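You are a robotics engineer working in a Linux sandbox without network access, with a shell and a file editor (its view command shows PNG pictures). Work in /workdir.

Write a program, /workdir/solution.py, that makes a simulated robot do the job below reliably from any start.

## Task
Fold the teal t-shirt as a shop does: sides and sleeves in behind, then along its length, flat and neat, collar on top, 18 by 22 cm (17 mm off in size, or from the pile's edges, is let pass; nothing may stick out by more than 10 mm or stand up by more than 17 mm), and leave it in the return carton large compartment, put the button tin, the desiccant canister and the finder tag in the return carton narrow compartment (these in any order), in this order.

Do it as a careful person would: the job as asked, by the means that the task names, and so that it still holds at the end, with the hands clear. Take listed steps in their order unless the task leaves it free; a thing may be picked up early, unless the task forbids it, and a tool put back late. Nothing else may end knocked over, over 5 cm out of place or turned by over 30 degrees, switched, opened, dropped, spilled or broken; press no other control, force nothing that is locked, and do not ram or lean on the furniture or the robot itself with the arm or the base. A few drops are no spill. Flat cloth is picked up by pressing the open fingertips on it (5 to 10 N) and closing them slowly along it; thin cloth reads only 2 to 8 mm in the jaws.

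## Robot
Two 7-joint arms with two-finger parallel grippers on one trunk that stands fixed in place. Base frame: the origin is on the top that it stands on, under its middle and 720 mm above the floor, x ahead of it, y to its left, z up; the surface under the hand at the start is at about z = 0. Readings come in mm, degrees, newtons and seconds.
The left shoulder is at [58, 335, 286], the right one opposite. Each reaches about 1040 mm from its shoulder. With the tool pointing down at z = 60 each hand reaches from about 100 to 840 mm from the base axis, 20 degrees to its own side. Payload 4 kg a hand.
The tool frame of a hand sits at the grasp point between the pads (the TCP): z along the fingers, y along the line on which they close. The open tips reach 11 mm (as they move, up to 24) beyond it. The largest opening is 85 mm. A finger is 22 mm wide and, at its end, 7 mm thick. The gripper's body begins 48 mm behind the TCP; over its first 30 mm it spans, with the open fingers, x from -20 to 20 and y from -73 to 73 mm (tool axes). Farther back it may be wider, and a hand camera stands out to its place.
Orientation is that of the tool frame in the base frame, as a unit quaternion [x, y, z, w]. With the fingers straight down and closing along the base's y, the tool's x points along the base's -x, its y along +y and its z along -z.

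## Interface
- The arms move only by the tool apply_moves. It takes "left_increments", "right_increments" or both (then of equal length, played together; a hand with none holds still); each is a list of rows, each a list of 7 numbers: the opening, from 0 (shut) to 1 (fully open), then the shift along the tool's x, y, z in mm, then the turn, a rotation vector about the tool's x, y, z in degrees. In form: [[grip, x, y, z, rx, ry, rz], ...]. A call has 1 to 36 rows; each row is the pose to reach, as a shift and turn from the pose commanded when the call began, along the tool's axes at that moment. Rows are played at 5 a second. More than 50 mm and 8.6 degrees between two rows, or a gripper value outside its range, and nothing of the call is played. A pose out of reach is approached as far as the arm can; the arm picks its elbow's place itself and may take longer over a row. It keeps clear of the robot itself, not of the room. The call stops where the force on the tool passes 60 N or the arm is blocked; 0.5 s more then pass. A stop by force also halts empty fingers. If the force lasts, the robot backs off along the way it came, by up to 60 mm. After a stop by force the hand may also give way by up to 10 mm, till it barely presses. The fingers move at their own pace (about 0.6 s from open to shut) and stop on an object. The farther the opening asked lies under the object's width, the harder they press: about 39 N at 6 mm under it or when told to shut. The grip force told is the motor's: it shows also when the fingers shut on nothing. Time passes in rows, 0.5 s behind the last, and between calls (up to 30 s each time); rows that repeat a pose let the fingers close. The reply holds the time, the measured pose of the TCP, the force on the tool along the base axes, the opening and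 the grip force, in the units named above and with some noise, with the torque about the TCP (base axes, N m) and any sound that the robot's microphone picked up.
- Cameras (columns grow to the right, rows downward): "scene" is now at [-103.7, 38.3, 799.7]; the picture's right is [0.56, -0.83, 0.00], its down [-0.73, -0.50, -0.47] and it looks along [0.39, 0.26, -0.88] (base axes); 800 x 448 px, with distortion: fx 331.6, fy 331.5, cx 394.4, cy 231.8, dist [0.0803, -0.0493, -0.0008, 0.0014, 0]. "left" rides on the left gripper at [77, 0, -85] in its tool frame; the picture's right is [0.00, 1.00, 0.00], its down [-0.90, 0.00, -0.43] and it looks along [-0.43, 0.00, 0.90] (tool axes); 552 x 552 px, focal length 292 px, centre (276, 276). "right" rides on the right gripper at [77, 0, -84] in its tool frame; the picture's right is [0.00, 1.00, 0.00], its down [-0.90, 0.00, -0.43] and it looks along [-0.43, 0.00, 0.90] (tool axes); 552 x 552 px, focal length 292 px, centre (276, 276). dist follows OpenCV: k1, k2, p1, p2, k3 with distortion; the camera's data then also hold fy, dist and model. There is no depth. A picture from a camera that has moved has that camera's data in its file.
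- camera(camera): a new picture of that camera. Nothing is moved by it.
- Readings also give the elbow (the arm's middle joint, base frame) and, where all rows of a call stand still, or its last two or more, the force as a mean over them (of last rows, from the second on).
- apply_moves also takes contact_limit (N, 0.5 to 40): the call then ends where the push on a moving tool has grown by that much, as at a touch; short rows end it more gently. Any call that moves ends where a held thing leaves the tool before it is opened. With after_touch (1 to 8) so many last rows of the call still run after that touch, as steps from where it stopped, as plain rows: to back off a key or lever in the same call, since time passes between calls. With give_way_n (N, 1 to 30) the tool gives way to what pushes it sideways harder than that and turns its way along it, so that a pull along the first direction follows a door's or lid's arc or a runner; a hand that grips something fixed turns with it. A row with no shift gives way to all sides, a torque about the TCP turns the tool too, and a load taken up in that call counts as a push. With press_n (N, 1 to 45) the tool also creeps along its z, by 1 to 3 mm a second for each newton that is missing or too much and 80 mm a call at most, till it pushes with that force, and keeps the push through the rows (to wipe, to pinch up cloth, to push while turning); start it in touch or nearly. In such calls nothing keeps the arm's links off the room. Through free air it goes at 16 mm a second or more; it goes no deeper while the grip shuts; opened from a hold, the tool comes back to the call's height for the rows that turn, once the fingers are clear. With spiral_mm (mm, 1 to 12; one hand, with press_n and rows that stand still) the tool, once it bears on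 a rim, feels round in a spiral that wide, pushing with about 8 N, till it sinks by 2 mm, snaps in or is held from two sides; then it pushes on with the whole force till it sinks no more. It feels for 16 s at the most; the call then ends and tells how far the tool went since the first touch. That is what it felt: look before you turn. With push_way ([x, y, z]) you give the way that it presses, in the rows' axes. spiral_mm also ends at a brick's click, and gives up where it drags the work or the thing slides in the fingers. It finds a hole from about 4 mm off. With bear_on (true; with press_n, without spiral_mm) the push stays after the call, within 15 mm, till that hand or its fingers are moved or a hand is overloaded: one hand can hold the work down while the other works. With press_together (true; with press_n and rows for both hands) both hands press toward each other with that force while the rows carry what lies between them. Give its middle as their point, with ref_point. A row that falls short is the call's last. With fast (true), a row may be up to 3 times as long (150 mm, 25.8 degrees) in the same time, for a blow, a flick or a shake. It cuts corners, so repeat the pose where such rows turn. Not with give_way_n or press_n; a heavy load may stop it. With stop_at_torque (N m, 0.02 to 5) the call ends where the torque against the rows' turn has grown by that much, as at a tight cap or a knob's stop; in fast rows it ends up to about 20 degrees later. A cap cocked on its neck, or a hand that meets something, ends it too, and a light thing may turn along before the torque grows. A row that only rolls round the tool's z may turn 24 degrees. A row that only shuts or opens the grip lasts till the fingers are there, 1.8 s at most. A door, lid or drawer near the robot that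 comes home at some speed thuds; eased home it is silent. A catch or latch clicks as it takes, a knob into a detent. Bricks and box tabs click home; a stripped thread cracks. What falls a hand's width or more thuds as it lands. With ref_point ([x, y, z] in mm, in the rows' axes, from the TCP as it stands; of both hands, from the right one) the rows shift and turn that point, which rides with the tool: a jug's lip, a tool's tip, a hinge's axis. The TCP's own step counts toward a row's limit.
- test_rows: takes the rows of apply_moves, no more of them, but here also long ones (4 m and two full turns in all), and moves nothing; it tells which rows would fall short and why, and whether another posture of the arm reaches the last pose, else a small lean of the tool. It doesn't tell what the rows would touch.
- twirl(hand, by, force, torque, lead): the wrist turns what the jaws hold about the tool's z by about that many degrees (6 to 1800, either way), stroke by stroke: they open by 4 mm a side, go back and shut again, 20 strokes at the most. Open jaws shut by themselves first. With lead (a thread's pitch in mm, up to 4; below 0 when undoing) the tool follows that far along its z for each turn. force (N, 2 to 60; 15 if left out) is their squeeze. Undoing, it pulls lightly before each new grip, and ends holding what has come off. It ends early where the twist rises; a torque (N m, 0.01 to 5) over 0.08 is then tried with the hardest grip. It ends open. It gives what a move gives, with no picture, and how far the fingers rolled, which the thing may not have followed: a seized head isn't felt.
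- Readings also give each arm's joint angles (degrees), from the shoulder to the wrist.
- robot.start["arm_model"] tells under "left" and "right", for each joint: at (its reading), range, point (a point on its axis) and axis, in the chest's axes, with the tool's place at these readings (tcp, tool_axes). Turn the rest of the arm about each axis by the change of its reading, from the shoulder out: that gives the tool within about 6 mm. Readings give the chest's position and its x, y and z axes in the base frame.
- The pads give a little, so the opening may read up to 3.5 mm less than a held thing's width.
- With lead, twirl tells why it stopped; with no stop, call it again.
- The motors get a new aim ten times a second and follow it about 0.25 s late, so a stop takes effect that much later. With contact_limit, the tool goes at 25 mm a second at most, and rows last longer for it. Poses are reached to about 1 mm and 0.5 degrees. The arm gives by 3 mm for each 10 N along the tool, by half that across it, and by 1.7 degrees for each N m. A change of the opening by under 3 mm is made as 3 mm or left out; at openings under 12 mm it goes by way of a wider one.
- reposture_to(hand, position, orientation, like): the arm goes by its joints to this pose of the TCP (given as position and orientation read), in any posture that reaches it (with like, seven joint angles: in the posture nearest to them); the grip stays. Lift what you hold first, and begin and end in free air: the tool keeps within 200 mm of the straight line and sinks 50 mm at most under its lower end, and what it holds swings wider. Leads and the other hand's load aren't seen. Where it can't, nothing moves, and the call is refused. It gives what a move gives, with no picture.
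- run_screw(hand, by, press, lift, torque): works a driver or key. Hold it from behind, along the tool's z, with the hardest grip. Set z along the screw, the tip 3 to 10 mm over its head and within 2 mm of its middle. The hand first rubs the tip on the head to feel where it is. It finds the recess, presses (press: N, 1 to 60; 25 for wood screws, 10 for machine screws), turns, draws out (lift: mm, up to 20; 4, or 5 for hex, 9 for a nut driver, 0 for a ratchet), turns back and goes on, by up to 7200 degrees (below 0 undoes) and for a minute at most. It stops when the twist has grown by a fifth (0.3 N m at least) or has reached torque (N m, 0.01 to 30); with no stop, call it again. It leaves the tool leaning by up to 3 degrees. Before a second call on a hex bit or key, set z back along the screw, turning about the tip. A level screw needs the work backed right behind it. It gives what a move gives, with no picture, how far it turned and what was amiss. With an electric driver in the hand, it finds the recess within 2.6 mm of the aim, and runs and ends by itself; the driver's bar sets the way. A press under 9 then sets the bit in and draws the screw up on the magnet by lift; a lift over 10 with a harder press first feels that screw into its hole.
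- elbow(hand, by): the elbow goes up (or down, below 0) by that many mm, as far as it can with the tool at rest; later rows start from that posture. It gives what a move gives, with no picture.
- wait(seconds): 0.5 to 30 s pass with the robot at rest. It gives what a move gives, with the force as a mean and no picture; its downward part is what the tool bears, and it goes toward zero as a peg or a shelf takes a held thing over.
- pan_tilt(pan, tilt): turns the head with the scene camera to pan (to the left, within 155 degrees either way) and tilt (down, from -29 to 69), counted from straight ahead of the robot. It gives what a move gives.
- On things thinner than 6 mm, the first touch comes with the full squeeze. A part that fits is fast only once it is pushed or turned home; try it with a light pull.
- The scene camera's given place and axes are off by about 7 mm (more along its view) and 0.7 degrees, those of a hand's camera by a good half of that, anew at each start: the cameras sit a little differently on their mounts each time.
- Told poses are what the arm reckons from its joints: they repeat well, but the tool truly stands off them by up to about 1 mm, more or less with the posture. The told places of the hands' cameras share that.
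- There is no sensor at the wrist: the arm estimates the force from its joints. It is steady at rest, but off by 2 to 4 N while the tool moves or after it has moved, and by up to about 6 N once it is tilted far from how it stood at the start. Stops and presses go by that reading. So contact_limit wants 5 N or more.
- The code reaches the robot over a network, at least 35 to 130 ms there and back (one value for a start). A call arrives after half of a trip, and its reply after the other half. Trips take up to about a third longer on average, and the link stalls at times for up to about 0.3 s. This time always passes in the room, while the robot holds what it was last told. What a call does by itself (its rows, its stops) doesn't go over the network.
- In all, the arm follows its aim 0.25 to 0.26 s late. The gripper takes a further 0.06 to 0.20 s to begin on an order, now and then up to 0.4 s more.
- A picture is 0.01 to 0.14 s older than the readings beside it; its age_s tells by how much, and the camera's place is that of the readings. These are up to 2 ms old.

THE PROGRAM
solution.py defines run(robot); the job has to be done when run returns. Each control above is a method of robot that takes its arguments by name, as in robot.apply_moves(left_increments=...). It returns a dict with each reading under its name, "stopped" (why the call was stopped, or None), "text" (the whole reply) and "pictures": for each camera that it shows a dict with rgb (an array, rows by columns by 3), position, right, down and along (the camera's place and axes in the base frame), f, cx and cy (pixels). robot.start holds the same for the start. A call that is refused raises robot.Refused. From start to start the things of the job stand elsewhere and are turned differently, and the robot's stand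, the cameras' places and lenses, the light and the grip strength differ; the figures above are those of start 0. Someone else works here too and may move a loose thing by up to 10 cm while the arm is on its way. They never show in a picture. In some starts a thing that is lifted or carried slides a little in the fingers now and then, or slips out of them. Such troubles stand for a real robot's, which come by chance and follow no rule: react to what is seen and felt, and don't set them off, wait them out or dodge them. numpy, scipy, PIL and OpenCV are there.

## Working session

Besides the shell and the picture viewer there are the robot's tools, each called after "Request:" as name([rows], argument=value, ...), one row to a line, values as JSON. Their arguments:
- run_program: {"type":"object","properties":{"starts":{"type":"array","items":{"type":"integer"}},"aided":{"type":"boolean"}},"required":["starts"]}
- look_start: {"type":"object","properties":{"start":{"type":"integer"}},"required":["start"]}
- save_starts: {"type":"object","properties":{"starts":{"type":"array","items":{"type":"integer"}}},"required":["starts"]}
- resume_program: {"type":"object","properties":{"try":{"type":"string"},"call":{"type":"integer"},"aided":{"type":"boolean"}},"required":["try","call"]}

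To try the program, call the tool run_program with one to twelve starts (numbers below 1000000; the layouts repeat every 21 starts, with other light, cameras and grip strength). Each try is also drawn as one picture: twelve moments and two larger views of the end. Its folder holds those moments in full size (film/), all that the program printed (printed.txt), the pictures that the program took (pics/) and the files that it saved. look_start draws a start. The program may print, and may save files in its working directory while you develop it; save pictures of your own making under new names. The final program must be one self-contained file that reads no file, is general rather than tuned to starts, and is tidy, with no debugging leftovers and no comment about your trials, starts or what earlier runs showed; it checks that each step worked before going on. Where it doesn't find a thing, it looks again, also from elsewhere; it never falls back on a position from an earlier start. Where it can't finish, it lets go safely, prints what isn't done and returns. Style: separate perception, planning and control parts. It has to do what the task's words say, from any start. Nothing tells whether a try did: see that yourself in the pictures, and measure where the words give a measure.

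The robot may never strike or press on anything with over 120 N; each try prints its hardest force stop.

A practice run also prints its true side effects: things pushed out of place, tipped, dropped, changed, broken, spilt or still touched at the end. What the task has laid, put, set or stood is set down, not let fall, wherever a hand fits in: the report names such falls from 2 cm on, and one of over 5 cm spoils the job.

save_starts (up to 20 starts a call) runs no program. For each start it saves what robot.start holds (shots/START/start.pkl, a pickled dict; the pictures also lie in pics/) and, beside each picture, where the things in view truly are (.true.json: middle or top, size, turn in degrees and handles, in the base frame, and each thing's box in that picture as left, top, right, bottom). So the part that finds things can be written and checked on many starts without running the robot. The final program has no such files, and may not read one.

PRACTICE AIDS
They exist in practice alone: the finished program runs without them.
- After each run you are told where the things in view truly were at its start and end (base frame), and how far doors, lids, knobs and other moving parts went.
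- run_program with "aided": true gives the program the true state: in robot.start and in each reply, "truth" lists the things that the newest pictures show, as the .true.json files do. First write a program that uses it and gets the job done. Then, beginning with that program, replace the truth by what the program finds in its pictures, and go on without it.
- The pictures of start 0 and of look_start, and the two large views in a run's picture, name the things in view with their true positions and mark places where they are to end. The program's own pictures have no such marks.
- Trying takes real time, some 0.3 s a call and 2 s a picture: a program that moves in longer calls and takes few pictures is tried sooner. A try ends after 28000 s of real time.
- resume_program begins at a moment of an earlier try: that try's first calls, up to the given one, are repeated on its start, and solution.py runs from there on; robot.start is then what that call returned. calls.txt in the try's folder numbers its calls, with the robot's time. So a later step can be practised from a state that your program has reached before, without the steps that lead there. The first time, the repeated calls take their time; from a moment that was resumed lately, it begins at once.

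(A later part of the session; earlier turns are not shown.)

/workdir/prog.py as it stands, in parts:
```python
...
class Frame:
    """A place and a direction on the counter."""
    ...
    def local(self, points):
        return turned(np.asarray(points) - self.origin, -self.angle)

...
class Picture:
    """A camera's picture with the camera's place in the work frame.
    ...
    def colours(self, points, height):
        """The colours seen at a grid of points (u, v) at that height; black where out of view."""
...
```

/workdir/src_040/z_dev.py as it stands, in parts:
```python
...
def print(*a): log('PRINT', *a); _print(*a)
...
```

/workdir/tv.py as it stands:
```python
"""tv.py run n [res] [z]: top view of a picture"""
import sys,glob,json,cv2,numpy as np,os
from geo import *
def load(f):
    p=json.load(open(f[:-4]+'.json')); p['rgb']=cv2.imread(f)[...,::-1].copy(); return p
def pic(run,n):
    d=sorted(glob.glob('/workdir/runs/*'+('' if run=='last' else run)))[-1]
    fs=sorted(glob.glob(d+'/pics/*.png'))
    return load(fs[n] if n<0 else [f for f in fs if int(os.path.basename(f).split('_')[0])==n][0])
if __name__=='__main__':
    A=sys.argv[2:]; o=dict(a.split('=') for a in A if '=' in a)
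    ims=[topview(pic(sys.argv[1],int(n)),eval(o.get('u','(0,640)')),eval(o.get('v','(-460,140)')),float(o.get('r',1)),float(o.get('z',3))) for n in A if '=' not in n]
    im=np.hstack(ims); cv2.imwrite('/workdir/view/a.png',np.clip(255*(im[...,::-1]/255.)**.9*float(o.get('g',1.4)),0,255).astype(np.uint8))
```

View /tmp/ends040.png

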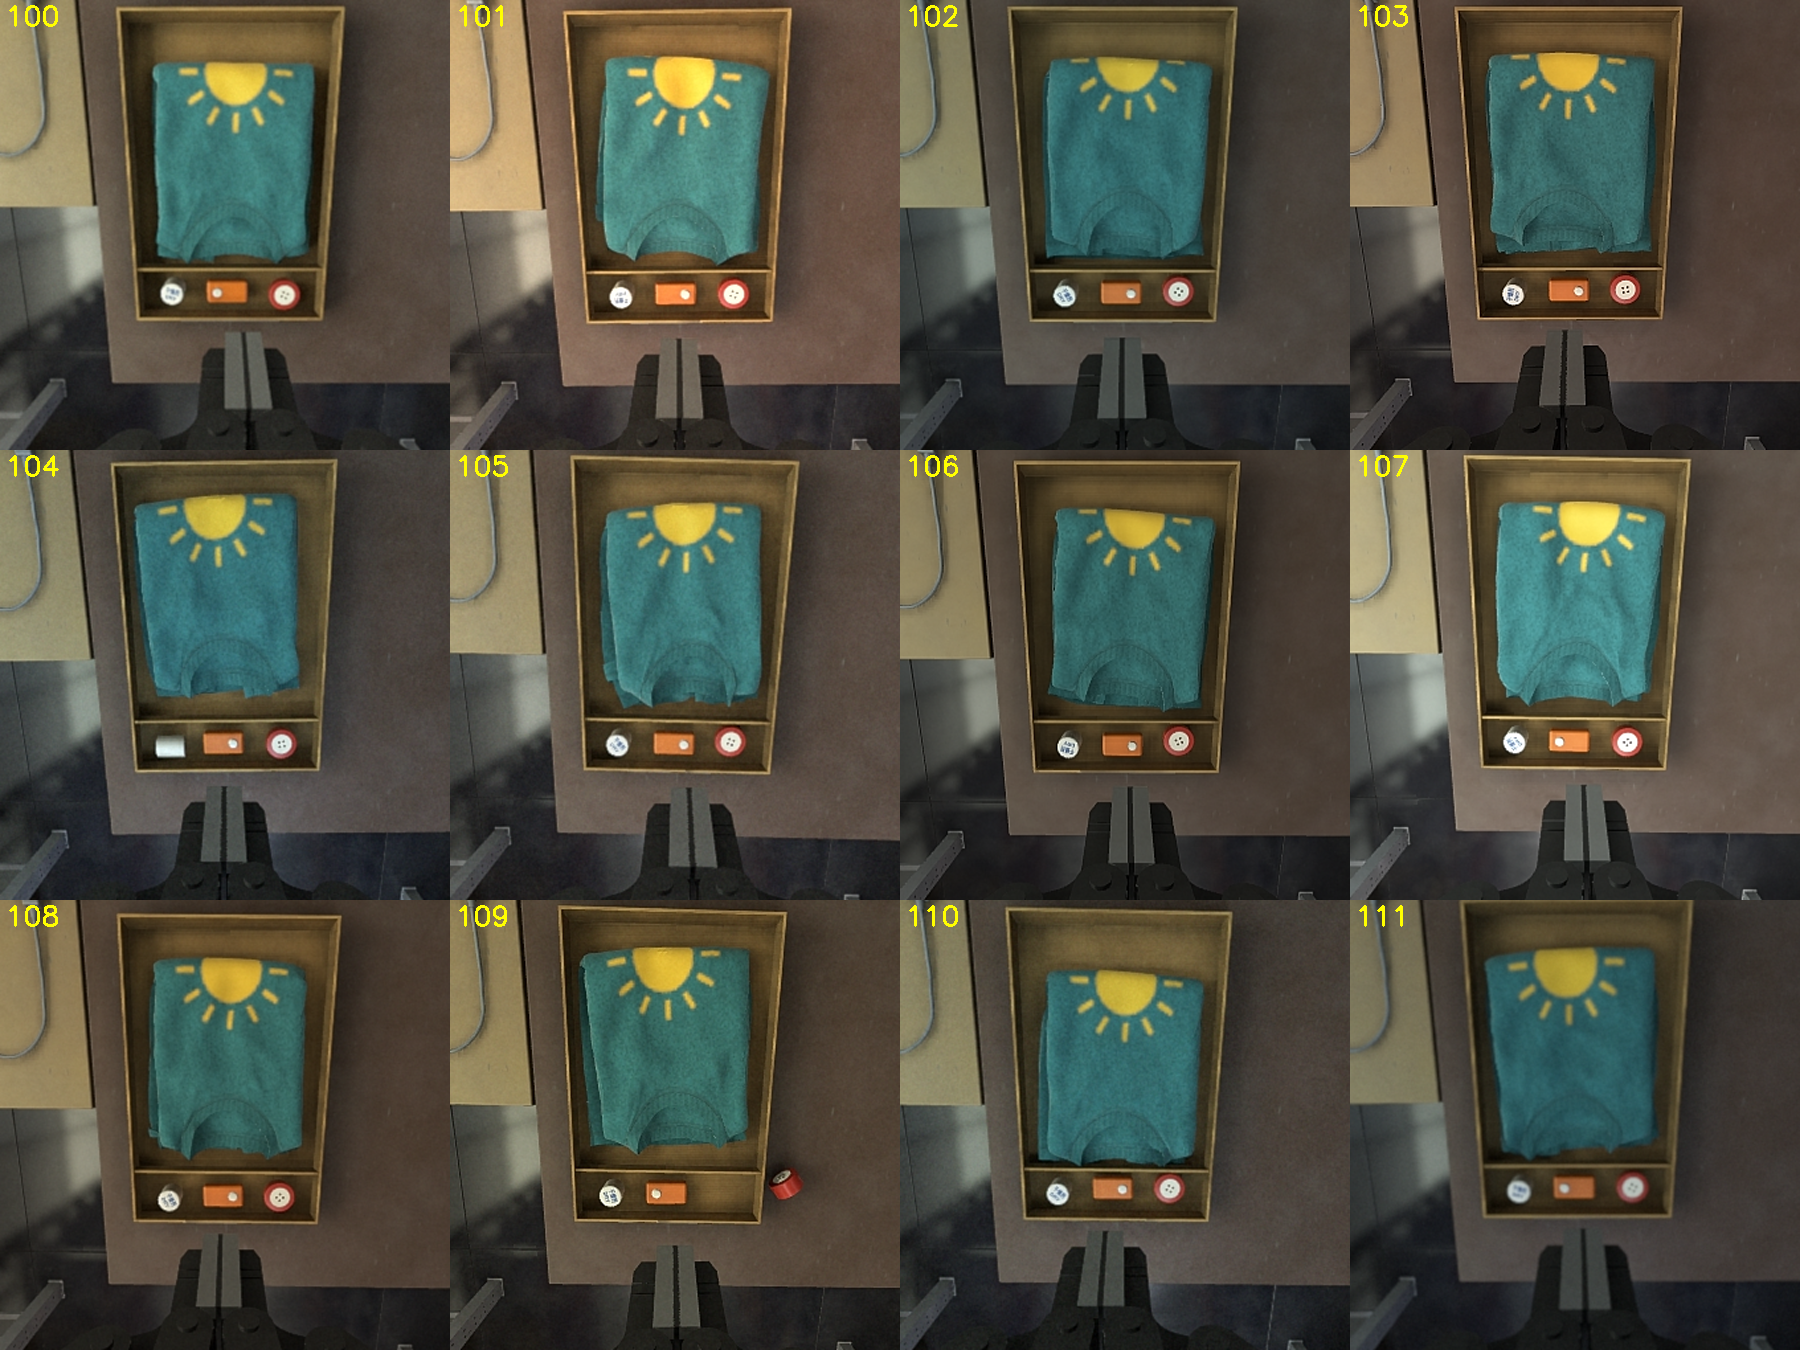

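```bash
cd /workdir; cat src/d_control.py; cat build.sh; cat x5.py 2>/dev/null || cat src/x5.py
```

```text
# -------------------------------------------------------------------------------------- control

UPPER_ARM_ROLL = {LEFT: 0, RIGHT: 22}  # the third joint at rest


class Arms:
    """Moves the hands through poses of the work frame and takes pictures."""

    def __init__(self, robot, to_work, reach):
        self.robot, self.to_work, self.reach = robot, to_work, reach
        self.reply, self.camera_error, self.poses = robot.start, np.zeros(3), {}
        for hand, side in SIDE.items():
            bearing = reach.bearing(hand, to_work.apply(self.reply[hand + "_position"]))
            self.poses[hand] = self.measured(hand, bearing - side * self.joints(hand)[6],
                                             min(self.width(hand) / JAW, 1))

    def width(self, hand):
        return self.reply[hand + "_width"]

    def joints(self, hand):
        return np.array(self.reply[hand + "_joint angles"])

    def measured(self, hand, near_turn, grip):
        rotation = self.to_work * Rotation.from_quat(self.reply[hand + "_orientation"])
        fingers = rotation.apply([0, 0, 1])
        lean = unit(heading(fingers)) * np.degrees(np.arccos(np.clip(-fingers[2], -1, 1)))
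        turn = (orientation(0, lean).inv() * rotation).as_rotvec(degrees=True)[2]
        tips = self.to_work.apply(self.reply[hand + "_position"]) + tip_reach(grip) * fingers
        return pose(tips[:2], tips[2], near_turn + wrapped(-turn - near_turn), grip, lean)

    def increments(self, hand, rows):
        origin, rotation = tool_frame(self.poses[hand])
        back = rotation.inv()
        return [np.r_[np.clip(row[6], 0, 1), back.apply(place - origin),
                      (back * turn).as_rotvec(degrees=True)].tolist()
                for row, (place, turn) in zip(rows, map(tool_frame, rows))]

    def move(self, step=45, contact_limit=None, **ways):
        """Leads the hands along their ways; tells whether a touch ended the move."""
        rows = np.array(self.reach.rows(self.poses, ways, step))
        options = {"contact_limit": contact_limit} if contact_limit else {}
        for first in range(0, len(rows), 36):
            part = dict(zip(ways, rows[first:first + 36].swapaxes(0, 1)))
            for hand in ways:
                if self.poses[hand][2] > 40:
                    self.swing(hand, self.reach.swing_for(hand, self.joints(hand), part[hand]))
            increments = {hand + "_increments": self.increments(hand, part[hand]) for hand in ways}
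            try:
                self.reply = self.robot.apply_moves(**increments, **options)
            except self.robot.Refused as refusal:
                raise Setback(str(refusal)) from refusal
            stopped = self.reply["stopped"]
            for hand in ways:
                aim = part[hand][-1]
                now = self.measured(hand, aim[3], aim[6])
                short = length(now[:3] - aim[:3]) > 12 or length(now[3:6] - aim[3:6]) > 4
                self.poses[hand] = now if stopped or short else aim
            if stopped and not contact_limit:
                raise Setback(stopped)
            if stopped:
                return True
        return False

    def reposture(self, hand, like):
        """Changes the arm's posture with the hand ending where it is; tells whether it could."""
        (place, rotation), to_base = tool_frame(self.poses[hand]), self.to_work.inv()
        try:
            self.reply = self.robot.reposture_to(hand=hand, position=to_base.apply(place).tolist(),
                                                 orientation=(to_base * rotation).as_quat().tolist(),
                                                 like=like.tolist())
        except self.robot.Refused as refusal:
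            print(f"the {hand} arm keeps its posture:", refusal)
            return False
        return True

    def swing(self, hand, angle):
        """Swings the elbow round in small steps, with the hand staying where it is."""
        steps = int(np.ceil(abs(angle) / 20))
        for _ in range(steps):
            if not self.reposture(hand, self.reach.linkages[hand].swung(self.joints(hand), angle / steps)):
                break

    def prepare(self, ways):
        """Swings the elbows round beforehand, where the ways would else lead them to the wall."""
        for hand, way in ways.items():
            rows = self.reach.rows(self.poses, {hand: way}, 45)
            self.swing(hand, self.reach.swing_for(hand, self.joints(hand), [row[0] for row in rows]))

    def unwind(self):
        """Brings the elbows back to their usual sides, if the arms have wound themselves up."""
        off = {hand: usual - self.joints(hand)[2] for hand, usual in UPPER_ARM_ROLL.items()}
        if abs(off[LEFT]) > 20:
            self.reposture(LEFT, self.reach.linkages[LEFT].untwisted(self.joints(LEFT)))
        if abs(off[RIGHT]) > 13:
            self.swing(RIGHT, off[RIGHT])

    def holds(self, hand):
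        return self.poses[hand][6] == 0 and self.width(hand) > 0.2

    def check_hold(self, *hands):
        for hand in hands:
            if not self.holds(hand):
                raise Setback(f"the {hand} hand has no hold of the t-shirt")

    def approach(self, **ways):
        """Moves the hands, and checks that they have got there."""
        self.move(**ways)
        for hand, way in ways.items():
            if length(self.poses[hand][:3] - way[-1][:3]) > 10:
                raise Setback(f"the {hand} hand does not reach its place")

    def pinch(self, plans, clearance):
        """Brings the open fingers down from that height, and closes them."""
        self.approach(**{hand: [changed(self.poses[hand], max(0, clearance - 10 - self.poses[hand][2])),
                                changed(plan[0], clearance)] for hand, plan in plans.items()})
        self.prepare(plans)
        self.move(**{hand: [changed(plan[0], rise) for rise in (clearance / 2, 9, 0)]
                     for hand, plan in plans.items()})
        self.move(**{hand: plan[1:] for hand, plan in plans.items()})

    def draw(self, step=42, **ways):
        """Moves the hands with the cloth, and checks that they still have it."""
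        holding = [hand for hand in ways if self.holds(hand)]
        self.move(step, **ways)
        self.check_hold(*holding)

    def release(self, *hands, grip=0.4, rise=95):
        steps = (1, grip / 2), (3, grip), (5, grip), (rise, grip)
        self.move(**{hand: [changed(self.poses[hand], *step) for step in steps] for hand in hands})

    def open_and_rise(self, hand):
        grip = np.clip((self.width(hand) + 11) / JAW, 0.4, 1)
        self.move(**{hand: [changed(self.poses[hand], rise, grip) for rise in (0, 0, 0, 20, 90)]})

    def let_go(self, hand):
        """Lowers what the hand holds, if anything, till it stands, and leaves it there."""
        if self.holds(hand):
            self.move(contact_limit=7, **{hand: [changed(self.poses[hand], 8 - self.poses[hand][2])]})
        if self.poses[hand][2] < 100:
            self.open_and_rise(hand)

    def picture(self, camera):
        data = self.robot.camera(camera=camera)["pictures"][camera]
        return Picture(data, self.to_work, self.camera_error * (camera == LEFT))

    def aim_head(self, direction, tilt):
        pan = heading(self.to_work.inv().apply([*unit(direction), 0]))
        self.reply = self.robot.pan_tilt(pan=pan, tilt=tilt)


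#!/bin/bash
# build.sh final | dev [extra.py]
cd /workdir; cat src/a_head.py src/b_perception.py src/c_planning.py src/d_control.py src/e_job.py > prog.py
if [ "$1" = final ]; then cp prog.py solution.py; else cat prog.py src/z_dev.py $2 > solution.py; fi
python -c "import ast;ast.parse(open('solution.py').read())" && wc -l solution.py
def dev(robot):
    site = Site(robot); arms = site.arms
    pg = plan_grasp; once = [1] if int(robot.start['pictures']['scene']['rgb'].sum()) % 2 else []
    def across(reach, thing, frame, obstacles):
        if thing.length < 45 or not once: return pg(reach, thing, frame, obstacles)
        once.pop()
        turn = reach.turn_for(LEFT, frame.origin, frame.angle, -45)
        return reach.settled(LEFT, pose(frame.origin, 0.3 * thing.height + 2, turn, (thing.width + 16) / JAW))
    globals()['plan_grasp'] = across
    if once: site.mat = Frame((site.mat.origin[0] + 30, site.mat.origin[1] - 130), 0)
    r = [ThingWork(site, thing).do() for _ in range(2) for thing in THINGS]
    print(r)
```

```bash
cd /workdir; cat src/z_dev.py; echo ------; cat t24.py; echo ------; cat t25.py; echo -----; cat lib.py; cat runs/040_start109/pics/426_left.json; ls runs/040_start109/pics | grep png | tr '\n' ' '
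```

```text
# ---- development logging
import time as _time, inspect as _inspect, traceback as _tb
_W = Rotation.from_euler('z', -45, degrees=True)
def log(*a):
    with open('log.txt', 'a') as f: _print(' '.join(map(str, a)).replace(', ', ','), file=f)
_print = print
def print(*a): log('PRINT', *a); _print(*a)
class _Proxy:
    def __init__(s, r): s.r = r; s.start = r.start; s.Refused = r.Refused; s.n = 0; s.t0 = _time.time(); s.truth(r.start, 'start')
    def truth(s, r, tag):
        o = []
        for t in r.get('truth', []):
            i = lambda x: np.round(_W.apply(x)).astype(int).tolist()
            if 'shirt' in t['name']: o += ['k', i(t['own_corners']), 'neck', i(t['neck']), 'top', t['top_z'], 'open', t['lies_open']]
            elif 'centre' in t and getattr(s, 'things', 0): o += [t['name'][:3], i(t['centre']), t.get('tilt')]
        log('    ', tag, *o)
    def __getattr__(s, name):
        def call(**kw):
            st = [f.function for f in _inspect.stack(0)[1:9] if f.function not in ('move', 'run', '_run', 'do', 'call', '<lambda>', '<dictcomp>', '<listcomp>', 'picture', 'from_head', 'approach')]
            st = [x for i, x in enumerate(st) if x not in st[:i]][:2]
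            s.things = any(x in ('search', 'pick_up', 'put_in') for x in st)
            r = getattr(s.r, name)(**kw); s.n += 1
            if name == 'camera': s.truth(r, f"[{s.n}] {kw['camera']}"); return r
            def f(h):
                R = _W * Rotation.from_quat(r[h + '_orientation']); z = R.apply([0, 0, 1]); p = _W.apply(r[h + '_position']) + z * tip_reach(r[h + '_width'] / 85)
                return f"{h[0].upper()}{np.round(p).astype(int).tolist()} t{heading(R.apply([1,0,0])):.0f} l{np.round(unit(heading(z))*np.degrees(np.arccos(min(1,-z[2])))).astype(int).tolist()} w{r[h+'_width']} F{np.round(r[h+'_ft_force']).astype(int).tolist()}"
            n = len(kw.get('left_increments', kw.get('right_increments', [])))
            log(f"[{s.n} {_time.time()-s.t0:.0f} t={r['time']}] {'<'.join(st)} {name if name!='apply_moves' else n} {f('left')} | {f('right')} {(r['stopped'] or '')[:90]}")
            with open('joints.txt', 'a') as g: _print(s.n, st[0], *[f"{h[0].upper()} q{np.round(r[h+'_joint angles']).astype(int).tolist()} e{np.round(_W.apply(r[h+'_elbow'])).astype(int).tolist()}".replace(' ', '') for h in SIDE], file=g)
            for l in r['text'].split('\n'):
                if ':' not in l[:28] and 'allow a turn' not in l and not l.startswith('stopped'): log('   NOTE', l[:170])
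            return r
        return call
_run = run
def run(robot):
    robot = _Proxy(robot)
    try: (globals().get('dev') or _run)(robot)
    except Exception: log(_tb.format_exc()); raise
------
"""dataset of the things' pictures"""
import sys,re,glob,numpy as np,pickle
from lib import *
D=[]
for d in sorted(glob.glob('runs/0*_start*')):
    if not os.path.exists(d+'/log.txt') or int(d[5:8])<20: continue
    b,s=d[5:8],int(d.split('start')[-1])
    try: L,P=pics(d)
    except Exception as e: continue
    site=[l for l in L if l.startswith('SITE')]
    if not site: continue
    m=re.search(r'wall (\S+) carton \[\s*(\S+)\s+(\S+?)\s*\] (\S+)',site[0])
    if not m: continue
    T={};T0=None
    rows=[]
    for i,f in P:
        if 'left' not in f: continue
        l=L[i]; now={k:eval(v) for k,v in re.findall(r'(but|des|fin) (\[\S+\])',l)}
        prev=[x for x in L[:i] if x.startswith('[')][-1]
        if now: rows.append((b,s,int(l.split()[0][1:-1]),f,now,'pick_up' in prev,[float(x) for x in m.groups()]))
    D+=rows
pickle.dump(D,open('things.pkl','wb'))
print(len(D),len({(r[0],r[1]) for r in D}),sorted({(r[0],r[1]) for r in D}))
------
"""evaluate find_thing on things.pkl"""
import sys,pickle,numpy as np,cv2
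from lib import *
from multiprocessing import Pool
D=pickle.load(open('things.pkl','rb'))
def one(r):
    b,s,n,f,now,close,(wall,cu,cv,ca)=r
    p,_=picture(b,s,n); carton=Frame((cu,cv),ca); out=[]
    c=p.position[:2]+p.axes[2,:2]/-p.axes[2,2]*p.position[2]
    for t in THINGS:
        k=t.name[:3]; truth=now.get(k)
        if close:
            mid=min(now.values(),key=lambda x:length(np.array(x[:2])-c))[:2]; size=(300,300)
        else: mid,size=c,(700,500)
        fr=find_thing(p,t,mid,size,carton,wall)
        vis=False
        if truth:
            g=np.array([[np.add(truth[:2],d) for d in ((0,0),(22,22),(-22,22),(22,-22),(-22,-22))]],float)
            vis=(p.colours(g,truth[2])[...,1]>0).all() and (abs(np.array(truth[:2])-mid)<np.array(size)/2-25).all()
        e=None if fr is None else (length(fr.origin-truth[:2]) if truth else 999)
        out.append((b,s,n,k,close,vis,e,truth,None if fr is None else fr.origin.round()))
    return out
if __name__=='__main__':
    R=[x for o in Pool(8).map(one,D) for x in o]
    pickle.dump(R,open('things_res.pkl','wb'))
    for k in ('but','des','fin'):
        for close in (False,True):
            Q=[r for r in R if r[3]==k and r[4]==close]
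            E=np.array([r[6] for r in Q if r[6] is not None and r[6]<15])
            print(k,'close' if close else 'far','ok',len(E),'err',E.mean().round(1),np.percentile(E,95).round(1),'missed',sum(r[5] and r[6] is None for r in Q),'false',sum(r[6] is not None and r[6]>=15 for r in Q))
    if len(sys.argv)>1:
        for r in R:
            if (r[5] and r[6] is None) or (r[6] is not None and r[6]>=15): print(r)
-----
import re,glob,numpy as np,cv2,pickle,os
from prog import *
from tv import load
from seq import pics
W=Rotation.from_euler('z',-45,degrees=True)
ERRS=pickle.load(open('errs.pkl','rb'))
def picture(b,s,n):
    d=f'runs/{b}_start{s}'; L,P=pics(d)
    i,f=[(i,f) for i,f in P if L[i].split()[0]==f'[{n}]'][0]
    site=' '.join(l for l in L if l.startswith('SITE'))
    e=re.search(r'err3 \[\s*(\S+)\s+(\S+)\s+(\S+?)\s*\]',site)
    E=np.array(e.groups(),float) if e else ERRS.get((b,s),ERRS.get(('028',s),np.zeros(3)))
    m=re.search(r'k (\S+)',L[i]); k=np.array(eval(m[1])) if m else None
    return Picture(load(f),W,E*('left' in f)),k
def shirt(b,s,n,level=3):
    p,k=picture(b,s,n); return Shirt(p,level,(455,-100),(1100,760)),k
{"position": [494.7, 473.2, 480.0], "right": [-0.6879, -0.7258, 0.0023], "down": [-0.6983, 0.6627, 0.2702], "along": [-0.1976, 0.1844, -0.9628], "f": 292.3, "cx": 276.0, "cy": 276.0, "age_s": 0.028}000_left.png 000_right.png 000_scene.png 002_scene.png 004_left.png 008_left.png 010_left.png 014_left.png 016_left.png 030_left.png 042_left.png 053_left.png 065_left.png 071_scene.png 079_left.png 087_left.png 096_left.png 109_left.png 118_left.png 128_left.png 136_left.png 144_left.png 154_left.png 164_left.png 170_left.png 175_left.png 179_left.png 196_left.png 203_left.png 205_left.png 207_left.png 210_left.png 218_left.png 220_left.png 222_left.png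 224_left.png 228_left.png 230_left.png 233_left.png 235_left.png 237_left.png 239_left.png 243_left.png 245_left.png 248_left.png 250_left.png 252_left.png 254_left.png 258_left.png 260_left.png 263_left.png 265_left.png 267_left.png 269_left.png 272_left.png 274_left.png 278_left.png 280_left.png 282_left.png 284_left.png 287_left.png 289_left.png 292_left.png 294_left.png 297_left.png 306_left.png 308_left.png 310_left.png 312_left.png 319_left.png 321_left.png 323_left.png 332_left.png 334_left.png 336_left.png 339_left.png 341_left.png 344_left.png 346_left.png 349_left.png 351_left.png 353_left.png 355_left.png 359_left.png 361_left.png 364_left.png 366_left.png 368_left.png 370_left.png 373_left.png 375_left.png 378_left.png 381_left.png 383_left.png 385_left.png 388_left.png 390_left.png 393_left.png 395_left.png 397_left.png 399_left.png 402_left.png 405_left.png 408_left.png 410_left.png 412_left.png 414_left.png 417_left.png 419_left.png 422_left.png 424_left.png 426_left.png 
```

```bash
cd /workdir; cat > t40.py <<'E'
import glob,sys,numpy as np,cv2
from prog import *
from tv import load
W=Rotation.from_euler('z',-45,degrees=True)
tin=W.apply([311,454,19]); print(tin)
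tiles=[]
for f in sorted(glob.glob('runs/040_start109/pics/*_left.png')):
    n=int(f.split('/')[-1][:3])
    if not 190<n<240: continue
    p=Picture(load(f),W)
    g=np.dstack(np.meshgrid(np.arange(-50,50,1/3),np.arange(-50,50,1/3)))+tin[:2]
    im=np.clip(p.colours(g,25),0,255).astype(np.uint8)[...,::-1].copy()
    cv2.putText(im,f"{n} {np.round(p.position-tin).astype(int).tolist()}",(3,15),0,0.5,(0,255,255),1)
    tiles.append(im)
while len(tiles)%5: tiles.append(0*tiles[0])
cv2.imwrite('/tmp/a.png',np.vstack([np.hstack(tiles[i:i+5]) for i in range(0,len(tiles),5)]))
E
python t40.py
python - <<'E'
import pickle,numpy as np
from prog import *
D=pickle.load(open('things.pkl','rb'))
seen={}
for b,s,n,f,now,close,(wall,cu,cv,ca) in D:
    c=Frame((cu,cv),ca)
    for k,v in now.items():
        seen.setdefault((s%21,k),c.local(v[:2]).round().astype(int).tolist())
for l in range(21): print(l,[seen.get((l,k)) for k in ('but','des','fin')])
E
```

```text
[540.93668761 101.11626971  19.        ]
0 [[-233, 161], [-10, 235], [49, 234]]
1 [[-196, 186], [-118, 217], [72, 237]]
2 [[-97, 221], [56, 211], [111, 227]]
3 [[-178, 123], [-114, 208], [116, 217]]
4 [[-218, 157], [-59, 232], [136, 214]]
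5 [[-179, 191], [-107, 237], [94, 241]]
6 [[-65, 221], [21, 187], [90, 209]]
7 [[-127, 246], [-33, 229], [89, 223]]
8 [[-228, 196], [35, 237], [88, 219]]
9 [[-182, 212], [-61, 239], [100, 250]]
10 [[-198, 165], [-137, 220], [105, 229]]
11 [[-168, 232], [-83, 210], [114, 212]]
12 [[-118, 214], [-8, 236], [79, 218]]
13 [[-208, 212], [-68, 228], [72, 249]]
14 [[-288, 113], [7, 205], [91, 216]]
15 [[-168, 121], [-2, 223], [101, 229]]
16 [[-230, 215], [-153, 186], [89, 231]]
17 [[-239, 116], [-6, 242], [107, 214]]
18 [[-175, 198], [-97, 206], [31, 226]]
19 [[-164, 148], [-46, 208], [121, 189]]
20 [[-269, 175], [-173, 211], [105, 233]]
```

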